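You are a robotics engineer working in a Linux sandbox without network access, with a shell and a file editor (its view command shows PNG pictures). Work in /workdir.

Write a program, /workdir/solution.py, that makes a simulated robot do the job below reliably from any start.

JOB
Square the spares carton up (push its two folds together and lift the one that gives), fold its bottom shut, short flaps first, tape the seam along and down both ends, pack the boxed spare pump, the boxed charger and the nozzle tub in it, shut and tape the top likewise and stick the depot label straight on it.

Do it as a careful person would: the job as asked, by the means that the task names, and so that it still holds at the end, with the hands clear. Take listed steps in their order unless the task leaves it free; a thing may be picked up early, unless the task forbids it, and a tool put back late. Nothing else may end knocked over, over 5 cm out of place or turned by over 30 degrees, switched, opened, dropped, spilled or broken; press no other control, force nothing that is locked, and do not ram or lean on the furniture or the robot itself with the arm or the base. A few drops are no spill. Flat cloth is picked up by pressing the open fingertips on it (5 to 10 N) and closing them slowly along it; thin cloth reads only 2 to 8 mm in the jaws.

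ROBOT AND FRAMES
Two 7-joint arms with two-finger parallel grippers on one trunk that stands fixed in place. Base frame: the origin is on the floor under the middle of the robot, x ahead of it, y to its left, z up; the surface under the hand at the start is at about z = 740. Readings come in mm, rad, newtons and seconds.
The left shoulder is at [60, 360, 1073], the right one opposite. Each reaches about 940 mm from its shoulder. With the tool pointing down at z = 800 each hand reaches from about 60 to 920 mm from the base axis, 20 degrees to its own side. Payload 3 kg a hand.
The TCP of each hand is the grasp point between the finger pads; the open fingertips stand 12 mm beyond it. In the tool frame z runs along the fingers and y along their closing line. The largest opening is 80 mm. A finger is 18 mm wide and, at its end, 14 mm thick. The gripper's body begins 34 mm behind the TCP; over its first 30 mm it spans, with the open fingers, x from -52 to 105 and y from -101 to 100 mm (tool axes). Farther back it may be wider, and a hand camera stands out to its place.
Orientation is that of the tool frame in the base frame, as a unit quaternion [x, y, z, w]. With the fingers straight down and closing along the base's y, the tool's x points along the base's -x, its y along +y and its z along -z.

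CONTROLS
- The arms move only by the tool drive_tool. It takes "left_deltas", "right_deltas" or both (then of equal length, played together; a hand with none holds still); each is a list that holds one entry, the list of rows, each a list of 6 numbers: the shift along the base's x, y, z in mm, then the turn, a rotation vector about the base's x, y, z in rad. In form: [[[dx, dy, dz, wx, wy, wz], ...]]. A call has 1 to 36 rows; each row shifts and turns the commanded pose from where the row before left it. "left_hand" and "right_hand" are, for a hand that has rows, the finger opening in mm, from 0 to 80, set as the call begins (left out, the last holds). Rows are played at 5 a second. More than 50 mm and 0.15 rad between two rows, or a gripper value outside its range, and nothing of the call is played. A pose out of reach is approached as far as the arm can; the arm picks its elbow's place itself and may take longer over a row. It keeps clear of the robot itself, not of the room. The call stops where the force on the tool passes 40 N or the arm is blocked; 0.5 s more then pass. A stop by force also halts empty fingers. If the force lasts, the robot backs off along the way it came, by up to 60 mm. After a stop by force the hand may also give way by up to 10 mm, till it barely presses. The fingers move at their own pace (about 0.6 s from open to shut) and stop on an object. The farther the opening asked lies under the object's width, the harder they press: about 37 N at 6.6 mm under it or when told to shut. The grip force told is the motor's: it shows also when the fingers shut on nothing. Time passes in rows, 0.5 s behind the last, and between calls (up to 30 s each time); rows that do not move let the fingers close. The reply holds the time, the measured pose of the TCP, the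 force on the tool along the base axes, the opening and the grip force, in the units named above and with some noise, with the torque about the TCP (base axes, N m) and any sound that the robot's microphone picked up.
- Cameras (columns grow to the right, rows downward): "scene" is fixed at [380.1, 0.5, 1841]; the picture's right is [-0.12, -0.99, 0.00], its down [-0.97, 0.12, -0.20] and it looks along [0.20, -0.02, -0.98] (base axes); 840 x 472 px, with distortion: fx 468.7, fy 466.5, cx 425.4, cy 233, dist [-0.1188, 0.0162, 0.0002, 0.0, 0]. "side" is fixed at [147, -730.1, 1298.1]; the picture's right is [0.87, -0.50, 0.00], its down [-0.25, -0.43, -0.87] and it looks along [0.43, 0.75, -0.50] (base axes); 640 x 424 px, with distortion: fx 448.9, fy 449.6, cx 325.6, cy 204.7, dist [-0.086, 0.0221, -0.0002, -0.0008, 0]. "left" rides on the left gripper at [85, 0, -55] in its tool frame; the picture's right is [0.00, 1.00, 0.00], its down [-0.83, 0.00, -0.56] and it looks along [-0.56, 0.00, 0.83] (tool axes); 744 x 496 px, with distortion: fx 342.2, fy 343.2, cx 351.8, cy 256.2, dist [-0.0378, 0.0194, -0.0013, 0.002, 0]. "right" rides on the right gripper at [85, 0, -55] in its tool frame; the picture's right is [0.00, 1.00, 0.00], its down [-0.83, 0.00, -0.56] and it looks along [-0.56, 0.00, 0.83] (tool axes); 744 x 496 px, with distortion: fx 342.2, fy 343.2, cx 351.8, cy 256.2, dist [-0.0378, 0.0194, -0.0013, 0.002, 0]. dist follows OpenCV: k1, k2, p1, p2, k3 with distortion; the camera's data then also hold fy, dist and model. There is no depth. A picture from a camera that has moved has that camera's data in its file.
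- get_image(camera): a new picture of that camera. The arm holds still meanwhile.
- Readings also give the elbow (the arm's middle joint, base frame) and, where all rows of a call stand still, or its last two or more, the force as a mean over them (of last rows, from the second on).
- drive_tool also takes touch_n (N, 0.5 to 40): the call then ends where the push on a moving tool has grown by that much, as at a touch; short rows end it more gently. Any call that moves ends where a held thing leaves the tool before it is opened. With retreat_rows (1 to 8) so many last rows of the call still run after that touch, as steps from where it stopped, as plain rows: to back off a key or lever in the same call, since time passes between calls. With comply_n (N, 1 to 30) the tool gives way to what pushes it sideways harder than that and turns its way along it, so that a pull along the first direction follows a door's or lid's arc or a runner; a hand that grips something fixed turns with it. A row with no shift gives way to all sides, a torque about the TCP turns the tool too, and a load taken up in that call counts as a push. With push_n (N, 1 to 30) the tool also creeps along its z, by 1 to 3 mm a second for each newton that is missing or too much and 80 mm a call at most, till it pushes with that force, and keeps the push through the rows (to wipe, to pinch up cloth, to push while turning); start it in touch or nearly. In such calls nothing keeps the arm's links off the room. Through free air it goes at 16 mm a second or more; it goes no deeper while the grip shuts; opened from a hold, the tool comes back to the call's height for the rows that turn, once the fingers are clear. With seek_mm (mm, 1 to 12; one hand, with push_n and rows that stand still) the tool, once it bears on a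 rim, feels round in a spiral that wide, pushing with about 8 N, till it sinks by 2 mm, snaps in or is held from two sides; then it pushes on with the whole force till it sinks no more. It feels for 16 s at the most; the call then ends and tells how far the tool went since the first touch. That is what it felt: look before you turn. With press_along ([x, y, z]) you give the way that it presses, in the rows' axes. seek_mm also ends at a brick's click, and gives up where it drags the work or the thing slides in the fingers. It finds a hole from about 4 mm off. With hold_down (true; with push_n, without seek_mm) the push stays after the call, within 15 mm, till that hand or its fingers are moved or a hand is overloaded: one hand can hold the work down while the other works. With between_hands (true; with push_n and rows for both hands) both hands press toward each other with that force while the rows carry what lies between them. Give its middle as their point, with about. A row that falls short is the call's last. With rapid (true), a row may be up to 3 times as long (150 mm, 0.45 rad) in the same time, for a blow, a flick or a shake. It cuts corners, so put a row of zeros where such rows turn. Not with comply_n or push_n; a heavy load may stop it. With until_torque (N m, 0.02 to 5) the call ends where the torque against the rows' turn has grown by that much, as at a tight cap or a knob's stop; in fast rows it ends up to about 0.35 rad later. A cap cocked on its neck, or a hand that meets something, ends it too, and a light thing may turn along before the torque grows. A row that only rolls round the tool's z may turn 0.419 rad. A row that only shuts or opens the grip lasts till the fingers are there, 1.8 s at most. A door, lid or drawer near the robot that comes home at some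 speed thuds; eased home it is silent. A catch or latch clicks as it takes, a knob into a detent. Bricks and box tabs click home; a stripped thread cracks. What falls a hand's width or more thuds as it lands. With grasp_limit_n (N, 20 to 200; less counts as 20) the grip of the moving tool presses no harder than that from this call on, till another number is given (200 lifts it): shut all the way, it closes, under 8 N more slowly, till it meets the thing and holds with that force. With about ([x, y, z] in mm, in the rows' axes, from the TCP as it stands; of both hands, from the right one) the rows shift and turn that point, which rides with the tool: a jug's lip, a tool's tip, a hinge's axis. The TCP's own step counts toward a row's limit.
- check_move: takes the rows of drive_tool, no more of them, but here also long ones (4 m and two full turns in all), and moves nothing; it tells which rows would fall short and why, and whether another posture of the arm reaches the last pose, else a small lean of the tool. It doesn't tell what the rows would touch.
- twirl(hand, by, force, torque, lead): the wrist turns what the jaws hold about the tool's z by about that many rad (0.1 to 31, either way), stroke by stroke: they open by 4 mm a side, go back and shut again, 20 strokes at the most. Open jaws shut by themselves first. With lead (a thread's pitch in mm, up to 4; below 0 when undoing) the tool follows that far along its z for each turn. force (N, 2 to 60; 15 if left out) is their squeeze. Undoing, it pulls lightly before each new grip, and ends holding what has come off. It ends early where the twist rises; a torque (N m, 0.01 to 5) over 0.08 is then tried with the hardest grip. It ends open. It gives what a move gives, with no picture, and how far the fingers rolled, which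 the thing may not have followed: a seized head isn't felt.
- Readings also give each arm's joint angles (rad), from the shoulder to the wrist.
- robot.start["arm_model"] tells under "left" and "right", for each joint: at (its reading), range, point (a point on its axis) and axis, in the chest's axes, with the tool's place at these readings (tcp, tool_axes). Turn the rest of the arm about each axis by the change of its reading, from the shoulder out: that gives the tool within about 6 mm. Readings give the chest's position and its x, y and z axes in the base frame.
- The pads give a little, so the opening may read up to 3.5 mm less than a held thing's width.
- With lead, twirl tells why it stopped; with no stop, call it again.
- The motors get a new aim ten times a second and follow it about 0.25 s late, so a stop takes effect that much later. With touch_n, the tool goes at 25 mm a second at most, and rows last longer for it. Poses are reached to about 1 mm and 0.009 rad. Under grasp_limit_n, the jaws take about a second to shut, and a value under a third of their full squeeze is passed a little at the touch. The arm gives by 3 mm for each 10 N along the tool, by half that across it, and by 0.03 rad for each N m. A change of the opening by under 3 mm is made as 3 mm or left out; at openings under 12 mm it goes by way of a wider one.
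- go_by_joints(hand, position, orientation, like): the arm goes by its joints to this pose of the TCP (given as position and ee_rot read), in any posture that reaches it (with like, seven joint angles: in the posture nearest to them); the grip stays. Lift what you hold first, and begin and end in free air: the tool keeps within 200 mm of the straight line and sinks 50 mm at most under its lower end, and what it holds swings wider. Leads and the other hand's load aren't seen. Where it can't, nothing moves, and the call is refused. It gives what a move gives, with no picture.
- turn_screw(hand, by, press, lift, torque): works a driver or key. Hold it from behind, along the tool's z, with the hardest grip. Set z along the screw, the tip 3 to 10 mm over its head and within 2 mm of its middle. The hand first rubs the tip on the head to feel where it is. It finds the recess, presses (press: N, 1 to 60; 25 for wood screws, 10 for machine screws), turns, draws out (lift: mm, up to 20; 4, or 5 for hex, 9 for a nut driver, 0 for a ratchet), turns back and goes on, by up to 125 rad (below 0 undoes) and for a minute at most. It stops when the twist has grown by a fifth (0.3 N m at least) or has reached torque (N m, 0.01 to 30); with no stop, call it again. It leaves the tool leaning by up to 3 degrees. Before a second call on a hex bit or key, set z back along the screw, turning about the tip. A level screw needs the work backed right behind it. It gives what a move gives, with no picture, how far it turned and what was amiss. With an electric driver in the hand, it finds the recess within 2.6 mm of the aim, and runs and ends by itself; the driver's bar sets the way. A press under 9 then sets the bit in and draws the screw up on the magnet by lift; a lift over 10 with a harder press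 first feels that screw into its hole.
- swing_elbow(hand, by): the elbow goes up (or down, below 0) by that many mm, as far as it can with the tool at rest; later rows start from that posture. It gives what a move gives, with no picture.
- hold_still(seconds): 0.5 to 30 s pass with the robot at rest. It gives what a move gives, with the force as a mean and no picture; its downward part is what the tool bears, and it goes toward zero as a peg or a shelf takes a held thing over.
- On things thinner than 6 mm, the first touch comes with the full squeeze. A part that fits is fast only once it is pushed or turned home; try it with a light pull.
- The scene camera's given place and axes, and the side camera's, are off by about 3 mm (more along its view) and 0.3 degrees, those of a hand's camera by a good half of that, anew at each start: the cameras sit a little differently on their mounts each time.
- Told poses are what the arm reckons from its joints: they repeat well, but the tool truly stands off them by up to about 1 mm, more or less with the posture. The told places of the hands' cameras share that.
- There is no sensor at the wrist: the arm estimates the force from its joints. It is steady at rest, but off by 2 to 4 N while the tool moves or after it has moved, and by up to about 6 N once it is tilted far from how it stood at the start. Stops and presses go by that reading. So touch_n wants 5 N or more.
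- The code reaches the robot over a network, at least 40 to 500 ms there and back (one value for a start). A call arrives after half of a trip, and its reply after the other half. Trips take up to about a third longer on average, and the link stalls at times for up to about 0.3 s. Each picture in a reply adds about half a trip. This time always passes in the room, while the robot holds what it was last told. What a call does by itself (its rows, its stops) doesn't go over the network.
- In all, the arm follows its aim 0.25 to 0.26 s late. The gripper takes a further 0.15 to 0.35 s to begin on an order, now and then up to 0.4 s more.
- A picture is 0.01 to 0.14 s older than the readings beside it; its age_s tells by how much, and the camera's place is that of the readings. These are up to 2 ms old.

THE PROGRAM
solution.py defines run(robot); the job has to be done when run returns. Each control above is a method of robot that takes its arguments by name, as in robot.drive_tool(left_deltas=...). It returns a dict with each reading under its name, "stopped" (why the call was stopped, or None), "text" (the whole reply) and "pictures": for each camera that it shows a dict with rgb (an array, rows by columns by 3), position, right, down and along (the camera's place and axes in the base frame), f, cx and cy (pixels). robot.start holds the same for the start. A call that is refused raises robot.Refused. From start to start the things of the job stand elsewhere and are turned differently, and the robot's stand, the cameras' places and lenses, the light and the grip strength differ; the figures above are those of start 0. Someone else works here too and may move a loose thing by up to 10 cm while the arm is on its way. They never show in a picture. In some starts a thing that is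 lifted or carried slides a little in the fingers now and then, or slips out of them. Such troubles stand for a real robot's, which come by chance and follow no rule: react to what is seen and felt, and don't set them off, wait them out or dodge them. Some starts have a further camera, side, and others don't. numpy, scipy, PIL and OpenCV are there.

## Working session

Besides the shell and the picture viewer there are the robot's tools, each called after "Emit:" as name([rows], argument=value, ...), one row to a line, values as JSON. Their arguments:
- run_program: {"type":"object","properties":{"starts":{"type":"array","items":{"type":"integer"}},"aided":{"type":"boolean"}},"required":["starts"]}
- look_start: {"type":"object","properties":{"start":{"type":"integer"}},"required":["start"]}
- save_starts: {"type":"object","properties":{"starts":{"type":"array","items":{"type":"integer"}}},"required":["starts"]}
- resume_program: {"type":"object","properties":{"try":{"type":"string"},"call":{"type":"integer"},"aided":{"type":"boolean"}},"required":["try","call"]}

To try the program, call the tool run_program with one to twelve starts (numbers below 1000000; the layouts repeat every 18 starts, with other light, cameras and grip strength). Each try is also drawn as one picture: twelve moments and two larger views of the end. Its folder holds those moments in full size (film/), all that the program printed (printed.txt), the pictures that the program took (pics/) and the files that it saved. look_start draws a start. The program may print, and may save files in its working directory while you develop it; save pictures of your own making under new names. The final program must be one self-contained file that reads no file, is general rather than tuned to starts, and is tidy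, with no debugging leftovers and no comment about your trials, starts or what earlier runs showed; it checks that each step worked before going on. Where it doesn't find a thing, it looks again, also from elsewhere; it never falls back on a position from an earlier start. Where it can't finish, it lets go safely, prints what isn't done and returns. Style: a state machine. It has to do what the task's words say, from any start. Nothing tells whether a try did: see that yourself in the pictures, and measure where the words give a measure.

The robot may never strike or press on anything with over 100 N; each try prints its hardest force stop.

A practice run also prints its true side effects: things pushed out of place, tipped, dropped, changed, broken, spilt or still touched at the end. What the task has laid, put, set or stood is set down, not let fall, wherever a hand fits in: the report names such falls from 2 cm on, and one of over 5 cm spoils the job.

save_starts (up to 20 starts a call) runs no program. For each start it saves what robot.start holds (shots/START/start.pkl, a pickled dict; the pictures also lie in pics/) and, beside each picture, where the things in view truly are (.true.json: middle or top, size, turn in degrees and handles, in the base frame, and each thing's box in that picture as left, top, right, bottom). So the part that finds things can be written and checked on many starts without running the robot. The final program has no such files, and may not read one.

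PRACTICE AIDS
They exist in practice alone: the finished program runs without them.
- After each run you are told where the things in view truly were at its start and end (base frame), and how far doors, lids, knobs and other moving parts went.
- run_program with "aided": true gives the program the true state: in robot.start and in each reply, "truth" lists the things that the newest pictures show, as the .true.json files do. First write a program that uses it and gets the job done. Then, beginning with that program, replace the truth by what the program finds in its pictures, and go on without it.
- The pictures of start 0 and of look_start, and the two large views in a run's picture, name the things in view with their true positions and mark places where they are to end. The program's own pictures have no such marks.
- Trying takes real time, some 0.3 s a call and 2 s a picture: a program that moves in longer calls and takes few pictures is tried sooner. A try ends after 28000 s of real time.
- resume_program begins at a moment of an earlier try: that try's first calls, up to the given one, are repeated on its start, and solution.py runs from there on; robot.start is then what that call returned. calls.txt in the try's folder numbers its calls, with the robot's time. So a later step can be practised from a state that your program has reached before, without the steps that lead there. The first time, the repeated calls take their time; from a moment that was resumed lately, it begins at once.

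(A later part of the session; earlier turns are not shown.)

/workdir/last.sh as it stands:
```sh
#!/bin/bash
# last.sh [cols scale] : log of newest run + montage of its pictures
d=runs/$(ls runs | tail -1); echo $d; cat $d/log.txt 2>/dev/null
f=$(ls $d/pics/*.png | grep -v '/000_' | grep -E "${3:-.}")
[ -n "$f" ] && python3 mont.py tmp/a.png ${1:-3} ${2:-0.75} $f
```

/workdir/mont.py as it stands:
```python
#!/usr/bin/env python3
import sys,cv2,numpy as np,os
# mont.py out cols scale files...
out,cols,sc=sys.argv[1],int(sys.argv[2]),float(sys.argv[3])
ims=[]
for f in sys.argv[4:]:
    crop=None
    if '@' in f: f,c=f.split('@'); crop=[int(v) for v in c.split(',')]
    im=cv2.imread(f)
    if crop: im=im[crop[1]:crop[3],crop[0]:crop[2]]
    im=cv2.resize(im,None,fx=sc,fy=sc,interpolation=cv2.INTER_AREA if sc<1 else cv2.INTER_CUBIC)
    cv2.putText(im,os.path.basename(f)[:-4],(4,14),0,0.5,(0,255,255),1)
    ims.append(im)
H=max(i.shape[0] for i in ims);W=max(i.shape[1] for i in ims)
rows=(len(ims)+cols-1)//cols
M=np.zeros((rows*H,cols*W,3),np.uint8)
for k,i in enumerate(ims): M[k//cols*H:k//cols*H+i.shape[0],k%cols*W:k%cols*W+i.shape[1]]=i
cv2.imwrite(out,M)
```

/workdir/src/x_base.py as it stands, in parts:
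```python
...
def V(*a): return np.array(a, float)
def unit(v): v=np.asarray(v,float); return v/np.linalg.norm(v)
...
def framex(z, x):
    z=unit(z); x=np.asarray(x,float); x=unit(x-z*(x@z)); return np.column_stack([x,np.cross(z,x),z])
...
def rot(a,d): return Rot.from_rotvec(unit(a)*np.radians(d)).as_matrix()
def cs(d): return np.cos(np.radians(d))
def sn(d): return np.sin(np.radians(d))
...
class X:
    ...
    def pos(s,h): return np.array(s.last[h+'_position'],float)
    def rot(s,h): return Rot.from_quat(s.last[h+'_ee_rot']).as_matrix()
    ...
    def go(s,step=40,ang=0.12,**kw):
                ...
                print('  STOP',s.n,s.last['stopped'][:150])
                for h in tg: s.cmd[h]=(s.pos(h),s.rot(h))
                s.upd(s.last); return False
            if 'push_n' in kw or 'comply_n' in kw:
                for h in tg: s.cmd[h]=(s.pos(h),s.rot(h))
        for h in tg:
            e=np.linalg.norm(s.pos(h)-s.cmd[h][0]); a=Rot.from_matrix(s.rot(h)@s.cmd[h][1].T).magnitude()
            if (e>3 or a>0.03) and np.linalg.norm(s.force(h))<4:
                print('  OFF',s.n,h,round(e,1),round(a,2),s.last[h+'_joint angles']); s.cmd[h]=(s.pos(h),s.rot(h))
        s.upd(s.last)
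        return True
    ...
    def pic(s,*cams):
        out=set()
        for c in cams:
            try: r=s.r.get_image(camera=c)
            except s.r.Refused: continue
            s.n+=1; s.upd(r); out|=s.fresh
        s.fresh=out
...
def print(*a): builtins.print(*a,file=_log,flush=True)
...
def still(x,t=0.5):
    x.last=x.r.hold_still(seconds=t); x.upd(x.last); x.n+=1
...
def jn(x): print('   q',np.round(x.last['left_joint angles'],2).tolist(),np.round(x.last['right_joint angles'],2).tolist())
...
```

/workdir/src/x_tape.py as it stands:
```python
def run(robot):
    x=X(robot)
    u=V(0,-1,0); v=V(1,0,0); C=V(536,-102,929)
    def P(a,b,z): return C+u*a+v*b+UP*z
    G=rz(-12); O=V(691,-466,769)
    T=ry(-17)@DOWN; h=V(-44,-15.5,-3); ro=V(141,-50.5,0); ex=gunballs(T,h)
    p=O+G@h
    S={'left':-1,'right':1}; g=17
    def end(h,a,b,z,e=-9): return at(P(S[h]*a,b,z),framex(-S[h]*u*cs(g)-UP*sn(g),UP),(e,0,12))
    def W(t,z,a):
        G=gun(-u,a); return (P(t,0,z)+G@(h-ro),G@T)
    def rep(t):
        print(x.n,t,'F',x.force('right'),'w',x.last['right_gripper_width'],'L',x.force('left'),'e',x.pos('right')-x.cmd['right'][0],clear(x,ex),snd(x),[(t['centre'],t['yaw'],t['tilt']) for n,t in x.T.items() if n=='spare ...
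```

Emit:
resume_program(try="029_start16", call=145, aided=true)

```text
start 16: the program ran to its end; ended at 460 s after 19 calls; force stops 0; side effects: sc gun is still touched; picture: runs/030_start16/film.png
truly, at the start (base frame, mm): spares carton middle [610.0, -107.0, 742.0], turned -84.0 degrees; boxed spare pump middle [620.0, 175.0, 763.0], turned -1.0 degrees; spares carton inside top [566.0, -111.0, 828.0], turned -84.0 degrees; boxed charger middle [563.0, 286.0, 759.0], turned -125.0 degrees; nozzle tub middle [803.0, -146.0, 759.0], turned 87.0 degrees; depot label middle [767.0, 147.0, 815.0], turned -79.0 degrees; spares carton front bottom flap middle [517.0, -116.0, 742.0], turned to 0.0 degrees (shut 90.0, open 0.0); spares carton left bottom flap middle [517.0, -81.0, 749.0], turned to 0.0 degrees (shut 90.0, open 0.0); spares carton back bottom flap middle [533.0, -285.0, 752.0], turned to 0.0 degrees (shut 90.0, open 0.0); spares carton left wall middle [606.0, -72.0, 749.0], turned to 2.0 degrees (shut 90.0, open 0.0); spares carton back wall middle [627.0, -276.0, 752.0], turned to 178.0 degrees (shut 90.0, open 0.0); spares carton right bottom flap middle [541.0, -319.0, 745.0], turned to -0.0 degrees (shut 90.0, open 0.0); spares carton right wall middle [630.0, -311.0, 745.0], turned to 2.0 degrees (shut 90.0, open 0.0); label feeder middle [793.0, 152.0, 777.0], turned -79.0 degrees; spares carton left top flap middle [696.0, -63.0, 749.0], turned to 0.0 degrees (shut 90.0, open 0.0); spares carton front top flap middle [703.0, -97.0, 742.0], turned to 0.0 degrees (shut 90.0, open 0.0)
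truly, at the end (base frame, mm): spares carton middle [450.0, -101.0, 876.0], turned -90.0 degrees; boxed spare pump middle [620.0, 175.0, 763.0], turned -1.0 degrees; spares carton inside top [536.0, -102.0, 921.0], turned -90.0 degrees; boxed charger middle [563.0, 286.0, 759.0], turned -125.0 degrees; nozzle tub middle [803.0, -146.0, 759.0], turned 87.0 degrees; depot label middle [767.0, 147.0, 815.0], turned -79.0 degrees; red tape gun middle [544.0, 53.0, 1020.0], turned -45.0 degrees; spares carton left bottom flap middle [537.0, -23.0, 923.0], turned to 90.0 degrees (shut 90.0, open 0.0); spares carton left wall middle [537.0, 20.0, 876.0], turned to 89.9 degrees (shut 90.0, open 0.0); spares carton back bottom flap middle [580.0, -102.0, 927.0], turned to 90.3 degrees (shut 90.0, open 0.0); spares carton front bottom flap middle [493.0, -102.0, 927.0], turned to 90.3 degrees (shut 90.0, open 0.0); spares carton back wall middle [623.0, -103.0, 876.0], turned to 90.1 degrees (shut 90.0, open 0.0); spares carton left top flap middle [537.0, 19.0, 787.0], turned to 1.3 degrees (shut 90.0, open 0.0); spares carton right bottom flap middle [536.0, -181.0, 923.0], turned to 90.0 degrees (shut 90.0, open 0.0); label feeder middle [793.0, 152.0, 777.0], turned -79.0 degrees; spares carton back top flap middle [622.0, -103.0, 783.0], turned to 1.5 degrees (shut 90.0, open 0.0)
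truly, parts that move: spares carton front bottom flap turns from 90 (shut) to 0 (open) degrees: 0 at the start, 0 to 90.3 on the way, 90.3 at the end; spares carton left bottom flap turns from 90 (shut) to 0 (open) degrees: 0 at the start, 0 to 90 on the way, 90 at the end; spares carton back bottom flap turns from 90 (shut) to 0 (open) degrees: 0 at the start, 0 to 90.3 on the way, 90.3 at the end; spares carton left wall turns from 90 (shut) to 0 (open) degrees: 2 at the start, 2 to 90 on the way, 89.9 at the end; spares carton back wall turns from 90 (shut) to 0 (open) degrees: 178 at the start, 90 to 178 on the way, 90.1 at the end; spares carton right bottom flap turns from 90 (shut) to 0 (open) degrees: -0 at the start, -0 to 90 on the way, 90 at the end; spares carton right wall turns from 90 (shut) to 0 (open) degrees: 2 at the start, 2 to 90 on the way, 89.9 at the end; spares carton left top flap turns from 90 (shut) to 0 (open) degrees: 0 at the start, 0 to 1.3 on the way, 1.3 at the end
```

```bash
cd /workdir && ./last.sh 3 0.85 'side|left'; tail -2 runs/$(ls runs | tail -1)/calls.txt
```

```text
runs/030_start16
  OFF 1 left 5.5 0.01 [-0.096, 0.14, 0.279, 2.349, 1.501, 1.192, 0.7]
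1 let go F [-2.  -1.8  8.2] w 22.1 L [0.7 1.1 1.5] e [-0.2  0.8  4.9] 115 cam-slab [] [([449.0, -101.0, 876.0], -90.0, 90)] [90.3, 90.3]
   q [-0.2, 0.46, 0.25, 1.75, 0.98, 1.67, 0.87] [0.41, -0.24, 0.22, 2.44, -1.86, 0.69, -1.19]
4 -60 F [-5.9 -0.7 -2.3] w 22.2 L [ 3.1  0.8 -0.6] e [-0.8  0.2  2.4] 93 finger-slab ['heard: rip, rip'] [([450.0, -101.0, 876.0], -90.0, 90)] [90.3, 90.3]
   q [-0.2, 0.46, 0.25, 1.76, 0.98, 1.66, 0.87] [0.51, 0.02, 0.37, 2.22, -1.7, 1.0, -1.5]
5 -118 F [-2.4  1.1 -2.5] w 22.1 L [3.1 0.9 0. ] e [-0.1  0.4  0.7] 31 finger-finger ['heard: rip, rip'] [([450.0, -101.0, 876.0], -90.0, 90)] [90.3, 90.3]
   q [-0.2, 0.46, 0.25, 1.76, 0.98, 1.66, 0.87] [0.68, 0.39, 0.43, 1.86, -1.71, 1.34, -1.85]
7 -118 F [-7.6 -8.6  7.4] w 22.0 L [ 4.4  8.1 -7.9] e [ 0.6 -2.2  4.2] 4 slab-handle [] [([450.0, -101.0, 876.0], -90.0, 90)] [90.3, 90.3]
   q [-0.2, 0.47, 0.25, 1.75, 0.98, 1.68, 0.84] [0.77, 0.56, 0.4, 1.73, -1.75, 1.48, -2.06]
8 edge F [-8.2 -8.   2.2] w 27.6 L [ 7.   9.1 -7.8] e [ 0.2 -1.6  2.4] -4 slab-handle [] [([450.0, -101.0, 876.0], -90.0, 90)] [90.3, 90.3]
10 -15 F [-7.8 -4.2  7.7] w 30.9 L [  5.9   5.8 -13.1] e [-0.1  0.3  5. ] -6 slab-handle [] [([450.0, -101.0, 876.0], -90.0, 90)] [90.3, 90.3]
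11 -30 F [-10.5  -4.4   3.8] w 35.1 L [  6.5   6.5 -11.5] e [-0.5 -0.3  3.8] -6 slab-handle ['heard: snap'] [([450.0, -101.0, 876.0], -90.0, 90)] [90.3, 90.3]
12 -50 F [-7.3 -5.3  0.2] w 38.5 L [ 6.5  7.7 -8.1] e [-0.3 -0.9  2.8] 6 slab-handle [] [([450.0, -101.0, 876.0], -90.0, 90)] [90.3, 90.3]
15 125 F [-4.9 -0.1 -7. ] w 27.7 L [ 3.2  2.2 -0.8] e [ 0.1  0.5 -1.1] -9 slab-handle [] [([450.0, -101.0, 876.0], -90.0, 90)] [90.3, 90.3]
16 135 F [-3.5  3.3 -6.5] w 27.7 L [ 3.   2.1 -0.8] e [-0.6 -0.5 -0.5] 13 finger-handle [] [([450.0, -101.0, 876.0], -90.0, 90)] [90.3, 90.3]
17 145 F [-3.2  1.7 -6.3] w 27.7 L [ 3.   2.2 -0.6] e [-0.1 -0.4 -0.2] 42 finger-finger [] [([450.0, -101.0, 876.0], -90.0, 90)] [90.3, 90.3]
18 155 F [-4.5  1.  -6.2] w 27.7 L [ 3.   2.1 -0.6] e [ 0.1  0.1 -0.7] 52 finger-slab [] [([450.0, -101.0, 876.0], -90.0, 90)] [90.3, 90.3]
163 458.9 s drive_tool
164 459.3 s get_image
```

View /workdir/tmp/a.png

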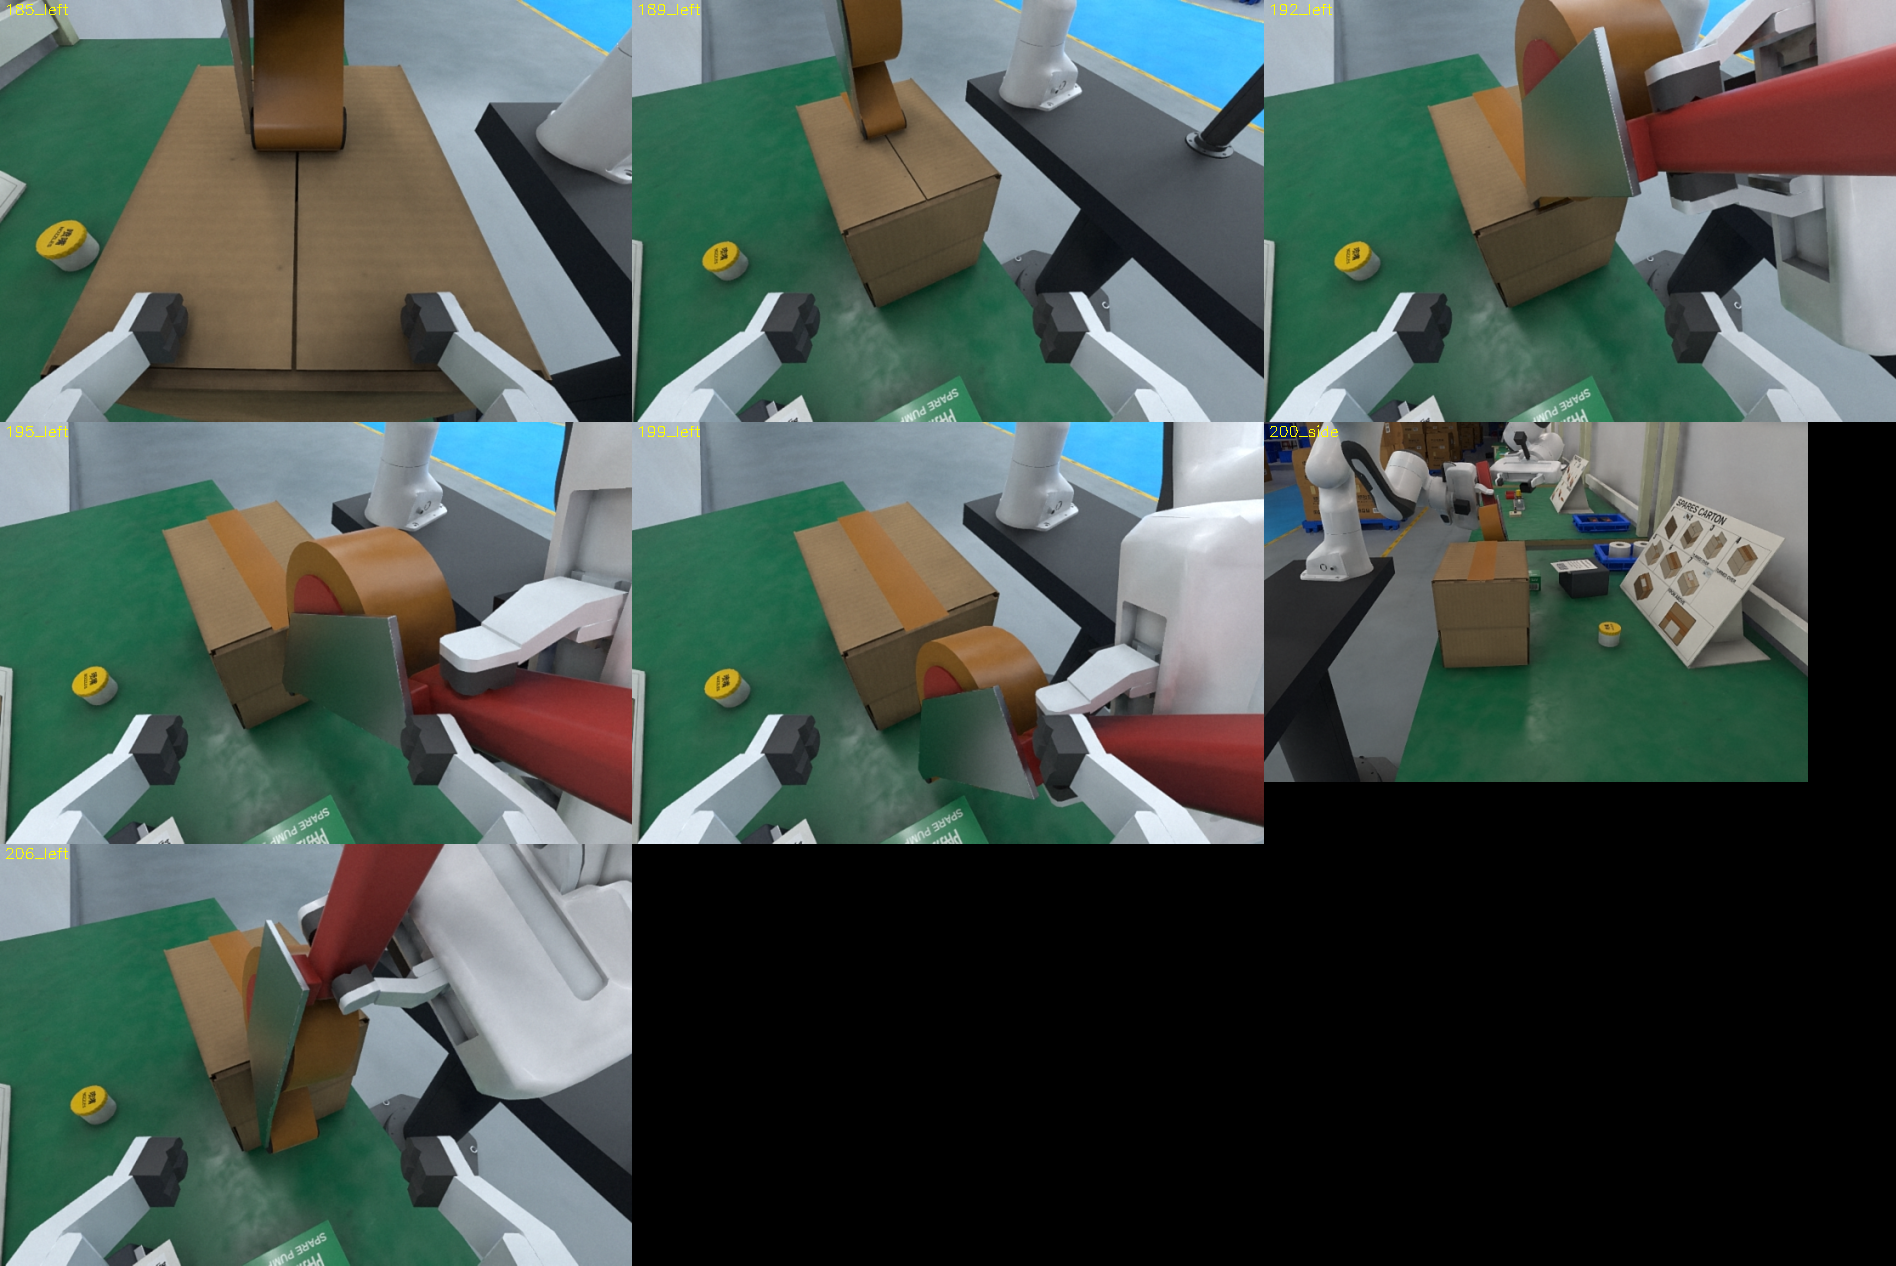

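```bash
cd /workdir && cat src/x_base.py src/x_tape.py - > solution.py <<'EOF'
    x.cmd['right']=W(-118,7,130)
    R=framex(unit(V(-0.35,-1,-0.1)),UP)
    x.go(left=(V(720,400,1010),R),ang=0.06); jn(x)
    x.go(right=W(-118,7,115),step=10,ang=0.05); rep(-118); jn(x); print(x.T['red tape gun'])
    for a in (0,30,60,90):
        x.go(right=W(-122-10*sn(a),10*cs(a)-2,115),step=3); rep(('edge',a))
    for z in (-10,-20,-30,-40,-50):
        x.go(right=W(-132,z,115),step=5); rep(z)
    x.pic('left','side'); print(x.T['red tape gun'])
    for a in (125,135,145):
        x.go(right=W(-133,-50,a),ang=0.05); rep(a)
    x.pic('left')
    for t in (145,160,200):
        x.go(right=W(-t,-50,145),step=10); rep(t)
    x.go(right=W(-150,100,165),step=20,ang=0.06); rep(t); x.pic('left')
EOF
```

```text
(no output)
```

Emit:
resume_program(try="030_start16", call=150, aided=true)

```text
start 16: the program ran to its end; ended at 472 s after 22 calls; force stops 0; side effects: sc gun is still touched; picture: runs/031_start16/film.png
truly, at the start (base frame, mm): spares carton middle [610.0, -107.0, 742.0], turned -84.0 degrees; boxed spare pump middle [620.0, 175.0, 763.0], turned -1.0 degrees; spares carton inside top [566.0, -111.0, 828.0], turned -84.0 degrees; boxed charger middle [563.0, 286.0, 759.0], turned -125.0 degrees; nozzle tub middle [803.0, -146.0, 759.0], turned 87.0 degrees; depot label middle [767.0, 147.0, 815.0], turned -79.0 degrees; spares carton front bottom flap middle [517.0, -116.0, 742.0], turned to 0.0 degrees (shut 90.0, open 0.0); spares carton left bottom flap middle [517.0, -81.0, 749.0], turned to 0.0 degrees (shut 90.0, open 0.0); spares carton back bottom flap middle [533.0, -285.0, 752.0], turned to 0.0 degrees (shut 90.0, open 0.0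); spares carton left wall middle [606.0, -72.0, 749.0], turned to 2.0 degrees (shut 90.0, open 0.0); spares carton back wall middle [627.0, -276.0, 752.0], turned to 178.0 degrees (shut 90.0, open 0.0); spares carton right bottom flap middle [541.0, -319.0, 745.0], turned to -0.0 degrees (shut 90.0, open 0.0); spares carton right wall middle [630.0, -311.0, 745.0], turned to 2.0 degrees (shut 90.0, open 0.0); label feeder middle [793.0, 152.0, 777.0], turned -79.0 degrees; spares carton left top flap middle [696.0, -63.0, 749.0], turned to 0.0 degrees (shut 90.0, open 0.0); spares carton front top flap middle [703.0, -97.0, 742.0], turned to 0.0 degrees (shut 90.0, open 0.0)
truly, at the end (base frame, mm): spares carton middle [449.0, -117.0, 876.0], turned -90.0 degrees; boxed spare pump middle [620.0, 175.0, 763.0], turned -1.0 degrees; spares carton inside top [536.0, -117.0, 921.0], turned -90.0 degrees; boxed charger middle [563.0, 286.0, 759.0], turned -125.0 degrees; nozzle tub middle [803.0, -146.0, 759.0], turned 87.0 degrees; depot label middle [767.0, 147.0, 815.0], turned -79.0 degrees; red tape gun middle [537.0, 31.0, 1174.0], turned -90.0 degrees; spares carton left bottom flap middle [537.0, -38.0, 923.0], turned to 90.0 degrees (shut 90.0, open 0.0); label roll middle [958.0, 355.0, 778.0], turned -91.0 degrees; spares carton back bottom flap middle [580.0, -117.0, 927.0], turned to 90.2 degrees (shut 90.0, open 0.0); spares carton front bottom flap middle [492.0, -117.0, 927.0], turned to 90.2 degrees (shut 90.0, open 0.0); spares carton left wall middle [537.0, 5.0, 876.0], turned to 89.9 degrees (shut 90.0, open 0.0); label feeder middle [793.0, 152.0, 777.0], turned -79.0 degrees; spares packing bench stock tray middle [1000.0, 360.0, 762.0], turned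 -92.0 degrees; spares carton right bottom flap middle [536.0, -196.0, 923.0], turned to 90.0 degrees (shut 90.0, open 0.0); spares carton back wall middle [623.0, -118.0, 876.0], turned to 90.1 degrees (shut 90.0, open 0.0)
truly, parts that move: spares carton front bottom flap turns from 90 (shut) to 0 (open) degrees: 0 at the start, 0 to 90.3 on the way, 90.2 at the end; spares carton left bottom flap turns from 90 (shut) to 0 (open) degrees: 0 at the start, 0 to 90 on the way, 90 at the end; spares carton back bottom flap turns from 90 (shut) to 0 (open) degrees: 0 at the start, 0 to 90.3 on the way, 90.2 at the end; spares carton left wall turns from 90 (shut) to 0 (open) degrees: 2 at the start, 2 to 89.9 on the way, 89.9 at the end; spares carton back wall turns from 90 (shut) to 0 (open) degrees: 178 at the start, 90.1 to 178 on the way, 90.1 at the end; spares carton right bottom flap turns from 90 (shut) to 0 (open) degrees: -0 at the start, -0 to 90 on the way, 90 at the end; spares carton right wall turns from 90 (shut) to 0 (open) degrees: 2 at the start, 2 to 89.9 on the way, 89.9 at the end; spares carton left top flap turns from 90 (shut) to 0 (open) degrees: 0 at the start, 0 to 1.3 on the way, 1.3 at the end
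```

```bash
cd /workdir && ./last.sh 3 0.85 'left'; tail -2 runs/$(ls runs | tail -1)/calls.txt
```

```text
runs/031_start16
   q [-0.46, 1.1, 0.2, 0.87, 1.01, 2.11, 1.04] [0.68, 0.39, 0.43, 1.86, -1.71, 1.34, -1.85]
2 -118 F [-3.9  0.1 -0.4] w 22.0 L [2.9 0.8 0.2] e [-0.4  0.  -0. ] 121 elbow-wrist [] [([450.0, -101.0, 876.0], -90.0, 90)] [90.3, 90.3]
   q [-0.46, 1.1, 0.2, 0.88, 1.01, 2.11, 1.04] [0.77, 0.57, 0.4, 1.72, -1.75, 1.48, -2.08]
{'name': 'red tape gun', 'centre': [537.0, 120.0, 1044.0], 'size': [307.0, 125.0, 58.0], 'yaw': -90.0, 'tilt': 90, 'foot_top_z': [925.0, 1163.0], 'handles': [[537.0, 212.0, 1066.0]]}
3 ('edge', 0) F [-4.5 -0.2 -4.6] w 22.0 L [2.8 0.7 0.2] e [-0.5  0.9  0.6] 116 elbow-wrist [] [([450.0, -101.0, 876.0], -90.0, 90)] [90.3, 90.3]
4 ('edge', 30) F [-2.4  0.7 -3.5] w 22.0 L [2.8 0.7 0.4] e [-0.5  0.8 -0.1] 113 elbow-wrist [] [([450.0, -101.0, 876.0], -90.0, 90)] [90.3, 90.3]
5 ('edge', 60) F [-2.8 -1.  -2.8] w 22.0 L [2.9 0.6 0.2] e [0.  0.4 0.7] 111 elbow-wrist [] [([450.0, -102.0, 876.0], -90.0, 90)] [90.2, 90.2]
  OFF 6 right 3.1 0.01 [0.794, 0.618, 0.393, 1.66, -1.759, 1.497, -2.087]
6 ('edge', 90) F [-2.9  0.9  2.4] w 22.0 L [2.9 0.6 0.2] e [0. 0. 0.] 110 elbow-wrist [] [([450.0, -102.0, 876.0], -90.0, 90)] [90.2, 90.2]
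7 -10 F [-4.3  6.9  4.9] w 23.0 L [2.9 0.4 0.4] e [-0.5  1.1  2.2] 117 elbow-wrist [] [([449.0, -106.0, 876.0], -90.0, 90)] [90.2, 90.2]
8 -20 F [-2.8 -1.  -5.4] w 23.5 L [3.  0.7 0.4] e [ 0.  -1.6 -2.7] 123 elbow-wrist [] [([449.0, -117.0, 876.0], -90.0, 90)] [90.2, 90.2]
9 -30 F [-3.8 -1.  -4.7] w 23.5 L [3.1 0.7 0.3] e [ 0.9 -1.5 -3.2] 129 elbow-wrist [] [([449.0, -117.0, 876.0], -90.0, 90)] [90.2, 90.2]
10 -40 F [-1.8  0.2 -5.8] w 23.5 L [3.1 0.6 0.4] e [-0.5 -1.4 -2.3] 133 elbow-wrist [] [([449.0, -117.0, 876.0], -90.0, 90)] [90.2, 90.2]
11 -50 F [-2.8 -1.1 -4.6] w 23.5 L [3.1 0.6 0.3] e [ 0.5 -1.2 -2.5] 139 elbow-wrist [] [([449.0, -117.0, 876.0], -90.0, 90)] [90.2, 90.2]
{'name': 'red tape gun', 'centre': [537.0, 133.0, 979.0], 'size': [307.0, 125.0, 58.0], 'yaw': -91.0, 'tilt': 91, 'foot_top_z': [847.0, 1112.0], 'handles': [[538.0, 222.0, 1012.0]]}
14 125 F [-3.4  0.4 -7.3] w 23.5 L [ 3.2  1.3 -0.3] e [ 0.3 -0.7 -2.8] 144 elbow-wrist [] [([449.0, -117.0, 876.0], -90.0, 90)] [90.2, 90.2]
15 135 F [-4.2  0.  -7.2] w 23.5 L [3.2 1.3 0.2] e [ 0.5 -1.6 -3. ] 165 elbow-wrist [] [([449.0, -117.0, 876.0], -90.0, 90)] [90.2, 90.2]
16 145 F [-4.3  1.4 -7.4] w 23.3 L [ 2.7  1.1 -0.1] e [ 0.5 -1.3 -3.1] 195 elbow-wrist [] [([449.0, -117.0, 876.0], -90.0, 90)] [90.2, 90.2]
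18 145 F [-3.2 -1.  -4.6] w 23.1 L [ 2.8  1.  -0.1] e [-0.2 -1.5 -2.8] 184 elbow-wrist [] [([449.0, -117.0, 876.0], -90.0, 90)] [90.2, 90.2]
19 160 F [-4.8  0.5 -5.6] w 23.1 L [2.8 1.  0. ] e [ 0.3 -1.3 -3.5] 169 elbow-wrist [] [([449.0, -117.0, 876.0], -90.0, 90)] [90.2, 90.2]
20 200 F [-3.6  1.  -5.3] w 23.1 L [2.9 1.1 0.3] e [ 0.  -2.1 -2.9] 132 elbow-wrist ['heard: snap'] [([449.0, -117.0, 876.0], -90.0, 90)] [90.2, 90.2]
21 200 F [ -4.2  -0.2 -10.2] w 22.0 L [2.9 1.  0. ] e [ 0.5 -1.7 -2.6] 235 elbow-slab [] [([449.0, -117.0, 876.0], -90.0, 90)] [90.2, 90.2]
171 471.1 s drive_tool
172 471.6 s get_image
```

View /workdir/tmp/a.png

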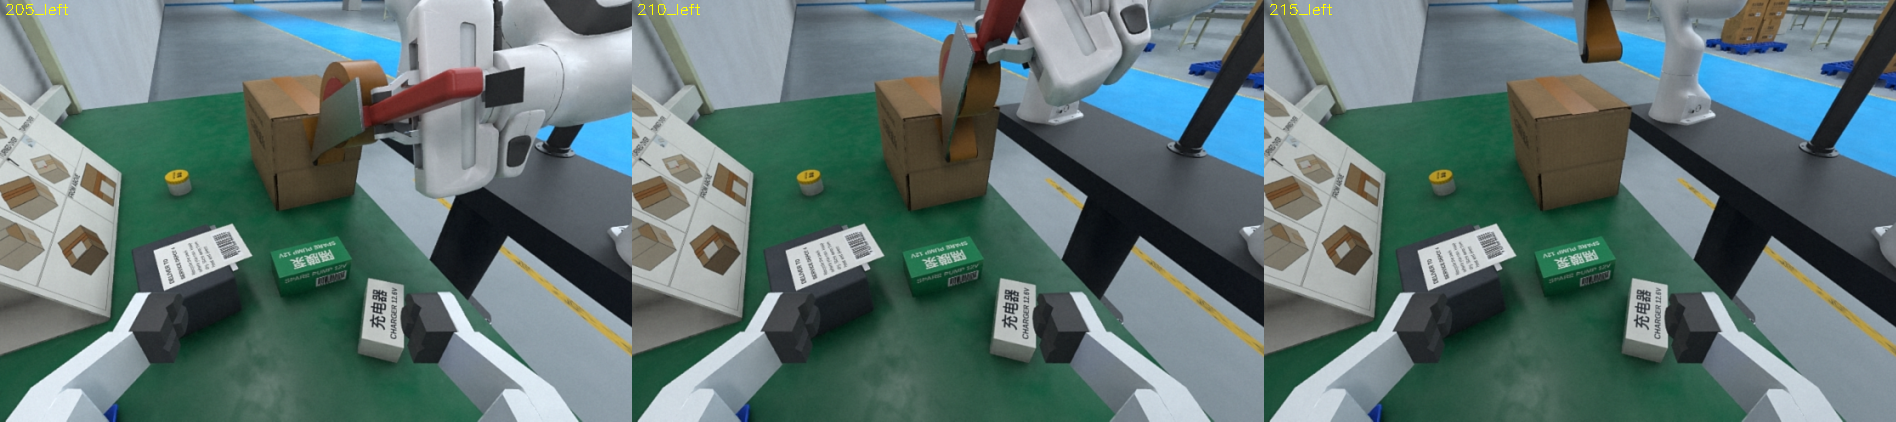

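```bash
cd /workdir && python3 - <<'EOF'
s=open('src/x_base.py').read()
s=s.replace("s.last[h+'_joint angles']); s.cmd[h]=(s.pos(h),s.rot(h))","s.last[h+'_joint angles'])")
open('src/x_base.py','w').write(s)
EOF
sed -n '123,131p' runs/029_start16/calls.txt; cat src/x_base.py src/x_tape.py - > solution.py <<'EOF'
    x.cmd['right']=W(160,-50,160)
    A=185
    x.go(right=W(160,-60,A),ang=0.05); rep('w'); jn(x); x.pic('side'); print(x.T['red tape gun'])
    for t in (138,135,133,131,128):
        x.go(right=[W(145,-60,A),W(t,-60,A)],step=5); still(x,0.5); rep((t,'low'))
        x.go(right=W(t,-20,A),step=5); rep((t,'high')); x.pic('side')
        x.go(right=W(145,-20,A),step=10)
    x.go(right=W(145,30,A),step=10); rep('up'); x.pic('side')
EOF
```

```text
123 389.2 s get_image
124 391.9 s drive_tool
125 397.9 s go_by_joints
126 398.3 s get_image
127 401.9 s drive_tool
128 403.3 s drive_tool
129 403.7 s get_image
130 404.3 s get_image
131 406.9 s drive_tool
```

Emit:
resume_program(try="029_start16", call=128, aided=true)

```text
start 16: the program ran to its end; ended at 453 s after 29 calls; force stops 0; side effects: sc carton back bottom is still touched; sc carton front bottom is still touched; sc gun is still touched; picture: runs/032_start16/film.png
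truly, at the start (base frame, mm): spares carton middle [610.0, -107.0, 742.0], turned -84.0 degrees; boxed spare pump middle [620.0, 175.0, 763.0], turned -1.0 degrees; spares carton inside top [566.0, -111.0, 828.0], turned -84.0 degrees; boxed charger middle [563.0, 286.0, 759.0], turned -125.0 degrees; nozzle tub middle [803.0, -146.0, 759.0], turned 87.0 degrees; depot label middle [767.0, 147.0, 815.0], turned -79.0 degrees; spares carton front bottom flap middle [517.0, -116.0, 742.0], turned to 0.0 degrees (shut 90.0, open 0.0); spares carton left bottom flap middle [517.0, -81.0, 749.0], turned to 0.0 degrees (shut 90.0, open 0.0); spares carton back bottom flap middle [533.0, -285.0, 752.0], turned to 0.0 degrees (shut 90.0, open 0.0); spares carton left wall middle [606.0, -72.0, 749.0], turned to 2.0 degrees (shut 90.0, open 0.0); spares carton back wall middle [627.0, -276.0, 752.0], turned to 178.0 degrees (shut 90.0, open 0.0); spares carton right bottom flap middle [541.0, -319.0, 745.0], turned to -0.0 degrees (shut 90.0, open 0.0); spares carton right wall middle [630.0, -311.0, 745.0], turned to 2.0 degrees (shut 90.0, open 0.0); label feeder middle [793.0, 152.0, 777.0], turned -79.0 degrees; spares carton left top flap middle [696.0, -63.0, 749.0], turned to 0.0 degrees (shut 90.0, open 0.0); spares carton front top flap middle [703.0, -97.0, 742.0], turned to 0.0 degrees (shut 90.0, open 0.0)
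truly, at the end (base frame, mm): spares carton middle [450.0, -101.0, 876.0], turned -90.0 degrees; boxed spare pump middle [620.0, 175.0, 763.0], turned -1.0 degrees; spares carton inside top [536.0, -102.0, 921.0], turned -90.0 degrees; boxed charger middle [563.0, 286.0, 759.0], turned -125.0 degrees; nozzle tub middle [803.0, -146.0, 759.0], turned 87.0 degrees; depot label middle [767.0, 147.0, 815.0], turned -79.0 degrees; spares carton left bottom flap middle [537.0, -23.0, 923.0], turned to 90.0 degrees (shut 90.0, open 0.0); spares carton left wall middle [537.0, 20.0, 876.0], turned to 89.9 degrees (shut 90.0, open 0.0); red tape gun middle [536.0, -311.0, 1095.0], turned 90.0 degrees; spares carton front bottom flap middle [493.0, -102.0, 927.0], turned to 90.2 degrees (shut 90.0, open 0.0); spares carton back bottom flap middle [580.0, -102.0, 927.0], turned to 90.2 degrees (shut 90.0, open 0.0); spares carton back wall middle [623.0, -102.0, 876.0], turned to 90.1 degrees (shut 90.0, open 0.0); spares carton left top flap middle [537.0, 19.0, 787.0], turned to 1.3 degrees (shut 90.0, open 0.0); spares carton right bottom flap middle [536.0, -181.0, 923.0], turned to 90.0 degrees (shut 90.0, open 0.0); spares carton front top flap middle [450.0, -101.0, 783.0], turned to 1.1 degrees (shut 90.0, open 0.0); spares carton back top flap middle [622.0, -102.0, 783.0], turned to 1.5 degrees (shut 90.0, open 0.0)
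truly, parts that move: spares carton front bottom flap turns from 90 (shut) to 0 (open) degrees: 0 at the start, 0 to 90.2 on the way, 90.2 at the end; spares carton left bottom flap turns from 90 (shut) to 0 (open) degrees: 0 at the start, 0 to 90 on the way, 90 at the end; spares carton back bottom flap turns from 90 (shut) to 0 (open) degrees: 0 at the start, 0 to 90.2 on the way, 90.2 at the end; spares carton left wall turns from 90 (shut) to 0 (open) degrees: 2 at the start, 2 to 90 on the way, 89.9 at the end; spares carton back wall turns from 90 (shut) to 0 (open) degrees: 178 at the start, 90 to 178 on the way, 90.1 at the end; spares carton right bottom flap turns from 90 (shut) to 0 (open) degrees: -0 at the start, -0 to 90 on the way, 90 at the end; spares carton right wall turns from 90 (shut) to 0 (open) degrees: 2 at the start, 2 to 90 on the way, 89.9 at the end; spares carton left top flap turns from 90 (shut) to 0 (open) degrees: 0 at the start, 0 to 1.3 on the way, 1.3 at the end
```

```bash
cd /workdir && d=runs/$(ls runs | tail -1); cat $d/log.txt; python3 mont.py tmp/a.png 7 2 $(for f in $(ls $d/pics/*side.png | tail -7); do echo $f@190,110,330,280; done)
```

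```text
1 w F [-4.2  0.5 -6. ] w 22.0 L [ 2.9  0.5 16.7] e [-0.6  0.6 -0.3] 241 cam-slab [] [([450.0, -101.0, 876.0], -90.0, 90)] [90.2, 90.2]
   q [0.04, 0.36, 0.38, 2.22, 1.67, 1.01, 0.58] [0.69, -0.42, -0.62, 2.69, -2.85, 0.52, -0.37]
{'name': 'red tape gun', 'centre': [536.0, -326.0, 1004.0], 'size': [307.0, 125.0, 58.0], 'yaw': 90.0, 'tilt': 90, 'foot_top_z': [846.0, 1163.0], 'handles': [[536.0, -317.0, 1099.0]]}
4 (138, 'low') F [-5.9 -0.3 -5.4] w 22.0 L [ 2.7  0.5 16.8] e [-0.6  0.3  0.3] 219 cam-slab [] [([450.0, -101.0, 876.0], -90.0, 90)] [90.2, 90.2]
5 (138, 'high') F [-3.8 -0.2 -8.5] w 22.0 L [ 2.7  0.5 16.6] e [0.5 0.3 0.4] 226 finger-roller [] [([450.0, -101.0, 876.0], -90.0, 90)] [90.2, 90.2]
9 (135, 'low') F [-2.6  0.4 -6.6] w 22.0 L [ 2.7  0.6 17. ] e [-0.4  0.4  0.1] 217 cam-slab [] [([450.0, -101.0, 876.0], -90.0, 90)] [90.2, 90.2]
10 (135, 'high') F [-4.   1.3 -7.6] w 22.0 L [ 2.7  0.6 17.4] e [-0.3  0.9  0.8] 222 finger-roller [] [([450.0, -101.0, 876.0], -90.0, 90)] [90.2, 90.2]
14 (133, 'low') F [-3.3  0.2 -6.1] w 22.0 L [ 2.3  1.1 17. ] e [-0.4  0.4  0.2] 214 cam-slab [] [([450.0, -101.0, 876.0], -90.0, 90)] [90.2, 90.2]
15 (133, 'high') F [-1.4 -2.2 -6.2] w 22.0 L [ 2.5  0.8 17. ] e [-0.1 -0.   0.3] 221 finger-roller [] [([450.0, -101.0, 876.0], -90.0, 90)] [90.2, 90.2]
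19 (131, 'low') F [-5.3 -2.5 -7.7] w 22.0 L [ 2.5  0.9 17.4] e [ 0.  -0.2  0.2] 212 cam-slab [] [([450.0, -101.0, 876.0], -90.0, 90)] [90.2, 90.2]
20 (131, 'high') F [-2.4 -0.5 -9.7] w 22.0 L [ 2.6  0.7 17.1] e [-0.3  0.1 -0.4] 220 cam-slab [] [([450.0, -101.0, 877.0], -90.0, 90)] [90.2, 90.2]
24 (128, 'low') F [-4.4 -3.3 -5.2] w 22.1 L [ 2.5  1.  17.4] e [-0.1 -0.9  0.1] 210 cam-slab [] [([450.0, -101.0, 877.0], -90.0, 90)] [90.2, 90.2]
25 (128, 'high') F [-6.6 -1.4 -9.4] w 22.1 L [ 2.5  1.1 17.8] e [-0.1 -0.5  0.1] 218 cam-slab [] [([450.0, -100.0, 878.0], -90.0, 90)] [90.2, 90.2]
28 up F [-2.8  0.1 -7.1] w 22.0 L [ 2.6  1.2 16.3] e [-0.3  0.3  0.7] 231 finger-roller [] [([450.0, -101.0, 876.0], -90.0, 90)] [90.2, 90.2]
```

View /workdir/tmp/a.png

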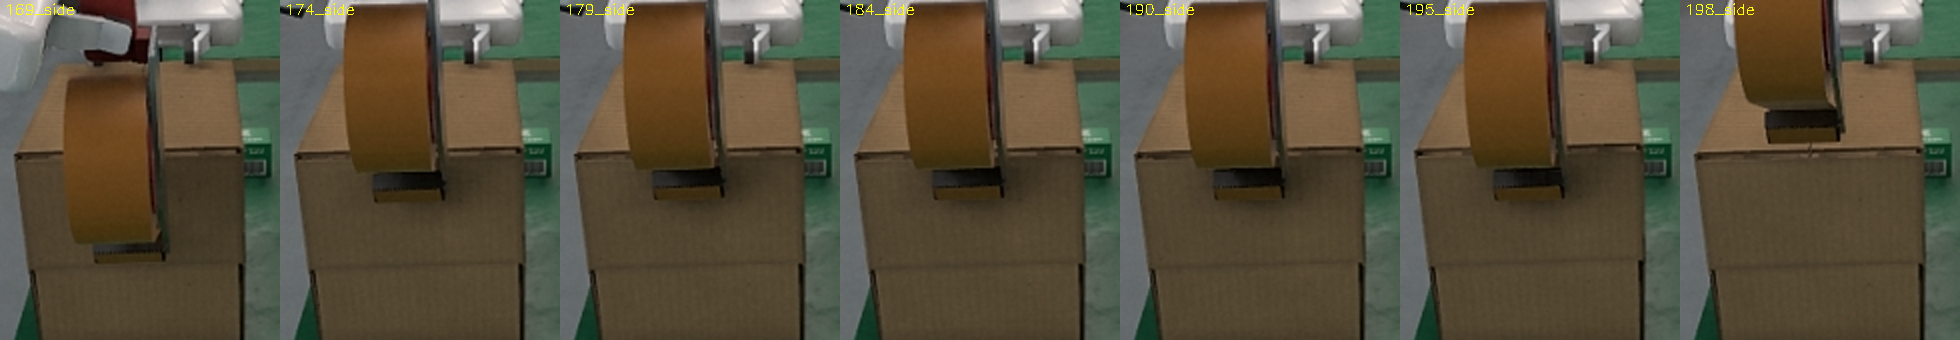

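```bash
cd /workdir && cat src/x_base.py src/x_tape.py - > solution.py <<'EOF'
    A=185
    x.cmd['right']=W(145,30,A)
    x.go(right=W(175,-50,A),left=end('left',100,0,80),step=15)
    g=50
    x.go(left=end('left',10,0,80),step=15,ang=0.08)
    x.go(left=end('left',10,0,-10),step=10); rep('hold')
    for t in (128,122,116,110):
        x.go(right=[W(140,-50,A),W(t,-50,A)],step=5); still(x,0.5); rep((t,'low'))
        x.go(right=W(t,-15,A),step=5); rep((t,'high')); x.pic('side')
        x.go(right=W(140,-15,A),step=10)
    x.go(right=W(145,30,A),step=10); rep('up'); x.pic('side')
EOF
```

```text
(no output)
```

Emit:
resume_program(try="032_start16", call=157, aided=true)

```text
start 16: the program ran to its end; ended at 501 s after 25 calls; force stops 0; side effects: sc carton back bottom is still touched; sc carton front bottom is still touched; sc gun is still touched; picture: runs/033_start16/film.png
truly, at the start (base frame, mm): spares carton middle [610.0, -107.0, 742.0], turned -84.0 degrees; boxed spare pump middle [620.0, 175.0, 763.0], turned -1.0 degrees; spares carton inside top [566.0, -111.0, 828.0], turned -84.0 degrees; boxed charger middle [563.0, 286.0, 759.0], turned -125.0 degrees; nozzle tub middle [803.0, -146.0, 759.0], turned 87.0 degrees; depot label middle [767.0, 147.0, 815.0], turned -79.0 degrees; spares carton front bottom flap middle [517.0, -116.0, 742.0], turned to 0.0 degrees (shut 90.0, open 0.0); spares carton left bottom flap middle [517.0, -81.0, 749.0], turned to 0.0 degrees (shut 90.0, open 0.0); spares carton back bottom flap middle [533.0, -285.0, 752.0], turned to 0.0 degrees (shut 90.0, open 0.0); spares carton left wall middle [606.0, -72.0, 749.0], turned to 2.0 degrees (shut 90.0, open 0.0); spares carton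 back wall middle [627.0, -276.0, 752.0], turned to 178.0 degrees (shut 90.0, open 0.0); spares carton right bottom flap middle [541.0, -319.0, 745.0], turned to -0.0 degrees (shut 90.0, open 0.0); spares carton right wall middle [630.0, -311.0, 745.0], turned to 2.0 degrees (shut 90.0, open 0.0); label feeder middle [793.0, 152.0, 777.0], turned -79.0 degrees; spares carton left top flap middle [696.0, -63.0, 749.0], turned to 0.0 degrees (shut 90.0, open 0.0); spares carton front top flap middle [703.0, -97.0, 742.0], turned to 0.0 degrees (shut 90.0, open 0.0)
truly, at the end (base frame, mm): spares carton middle [451.0, -101.0, 876.0], turned -90.0 degrees; boxed spare pump middle [620.0, 175.0, 763.0], turned -1.0 degrees; spares carton inside top [538.0, -102.0, 921.0], turned -90.0 degrees; boxed charger middle [563.0, 286.0, 759.0], turned -125.0 degrees; nozzle tub middle [803.0, -146.0, 759.0], turned 87.0 degrees; depot label middle [767.0, 147.0, 815.0], turned -79.0 degrees; spares carton back bottom flap middle [581.0, -102.0, 927.0], turned to 90.3 degrees (shut 90.0, open 0.0); spares carton front bottom flap middle [494.0, -102.0, 927.0], turned to 90.3 degrees (shut 90.0, open 0.0); spares carton left bottom flap middle [538.0, -23.0, 923.0], turned to 90.0 degrees (shut 90.0, open 0.0); red tape gun middle [536.0, -311.0, 1089.0], turned 90.0 degrees; spares carton right bottom flap middle [537.0, -180.0, 923.0], turned to 90.0 degrees (shut 90.0, open 0.0); spares carton back wall middle [625.0, -102.0, 876.0], turned to 90.0 degrees (shut 90.0, open 0.0); spares carton left wall middle [538.0, 20.0, 876.0], turned to 89.9 degrees (shut 90.0, open 0.0); spares carton right wall middle [537.0, -224.0, 876.0], turned to 89.9 degrees (shut 90.0, open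 0.0); spares carton back top flap middle [623.0, -102.0, 783.0], turned to 2.3 degrees (shut 90.0, open 0.0); spares carton front top flap middle [451.0, -101.0, 783.0], turned to 0.4 degrees (shut 90.0, open 0.0)
truly, parts that move: spares carton front bottom flap turns from 90 (shut) to 0 (open) degrees: 0 at the start, 0 to 90.3 on the way, 90.3 at the end; spares carton left bottom flap turns from 90 (shut) to 0 (open) degrees: 0 at the start, 0 to 90 on the way, 90 at the end; spares carton back bottom flap turns from 90 (shut) to 0 (open) degrees: 0 at the start, 0 to 90.3 on the way, 90.3 at the end; spares carton left wall turns from 90 (shut) to 0 (open) degrees: 2 at the start, 2 to 89.9 on the way, 89.9 at the end; spares carton back wall turns from 90 (shut) to 0 (open) degrees: 178 at the start, 90 to 178 on the way, 90 at the end; spares carton right bottom flap turns from 90 (shut) to 0 (open) degrees: -0 at the start, -0 to 90 on the way, 90 at the end; spares carton right wall turns from 90 (shut) to 0 (open) degrees: 2 at the start, 2 to 89.9 on the way, 89.9 at the end; spares carton left top flap turns from 90 (shut) to 0 (open) degrees: 0 at the start, 0 to 1.3 on the way, 1.3 at the end
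```

```bash
cd /workdir && d=runs/$(ls runs | tail -1); cat $d/log.txt; python3 mont.py tmp/a.png 5 2 $(for f in $(ls $d/pics/*side.png | tail -5); do echo $f@190,110,330,280; done)
```

```text
  OFF 1 left 5.5 0.01 [0.028, 0.18, 0.384, 2.248, 1.62, 1.028, 0.77]
  OFF 2 left 5.6 0.01 [0.333, 0.255, 0.382, 2.032, 0.848, 0.576, 1.602]
3 hold F [-3.6  2.1 -6.7] w 22.0 L [-0.2 -1.4 30.1] e [-0.8  0.3  0.5] 87 fore-roller [] [([451.0, -101.0, 876.0], -90.0, 90)] [90.3, 90.3]
5 (128, 'low') F [-3.4 -2.9 -7.5] w 22.1 L [ 0.1 -0.7 30.5] e [-0.3 -1.   0.5] 45 fore-roller [] [([451.0, -101.0, 876.0], -90.0, 90)] [90.3, 90.3]
6 (128, 'high') F [-4.2 -1.6 -8.3] w 22.1 L [ 0.1 -0.5 30.6] e [-0.7 -0.7  0.6] 43 fore-roller [] [([451.0, -101.0, 876.0], -90.0, 90)] [90.3, 90.3]
10 (122, 'low') F [-5.4 -3.5 -7.3] w 22.6 L [ 0.1 -0.8 30.6] e [-0.5 -0.7  0.5] 39 fore-roller [] [([451.0, -101.0, 876.0], -90.0, 90)] [90.3, 90.3]
11 (122, 'high') F [-3.5 -3.  -9.7] w 22.6 L [ 0.5 -0.5 30.1] e [-0.3 -0.6 -0.4] 38 fore-roller [] [([451.0, -101.0, 876.0], -90.0, 90)] [90.3, 90.3]
15 (116, 'low') F [-4.3 -6.  -5.7] w 23.1 L [ 0.1 -0.7 30.4] e [-0.4 -1.3  0.6] 34 fore-roller [] [([451.0, -101.0, 876.0], -90.0, 90)] [90.3, 90.3]
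16 (116, 'high') F [-4.9 -4.4 -8.3] w 23.1 L [ 0.3 -0.6 30.3] e [-0.5 -1.  -0.1] 32 fore-roller ['heard: rip'] [([451.0, -101.0, 876.0], -90.0, 90)] [90.3, 90.3]
20 (110, 'low') F [-2.9 -4.  -6.8] w 23.7 L [ 0.1 -0.4 30.3] e [ 0.2 -1.7 -0.1] 29 fore-roller [] [([451.0, -101.0, 876.0], -90.0, 90)] [90.3, 90.3]
21 (110, 'high') F [-2.2 -1.2 -8.2] w 23.8 L [ 0.  -0.4 30.7] e [-0.5 -1.1 -0.3] 27 fore-roller ['heard: rip'] [([451.0, -101.0, 876.0], -90.0, 90)] [90.3, 90.3]
24 up F [-3.8  2.7 -6.7] w 22.0 L [ 0.6 -0.8 29.7] e [-0.1 -0.4  0.3] 70 fore-roller [] [([451.0, -101.0, 876.0], -90.0, 90)] [90.3, 90.3]
```

View /workdir/tmp/a.png

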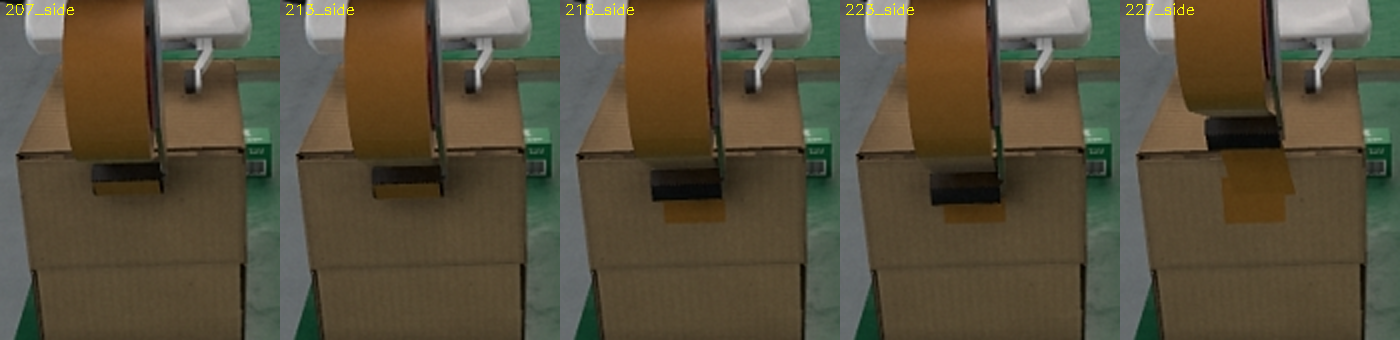

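```bash
cd /workdir && python3 tmp/map.py
```

```text
(no output)
```

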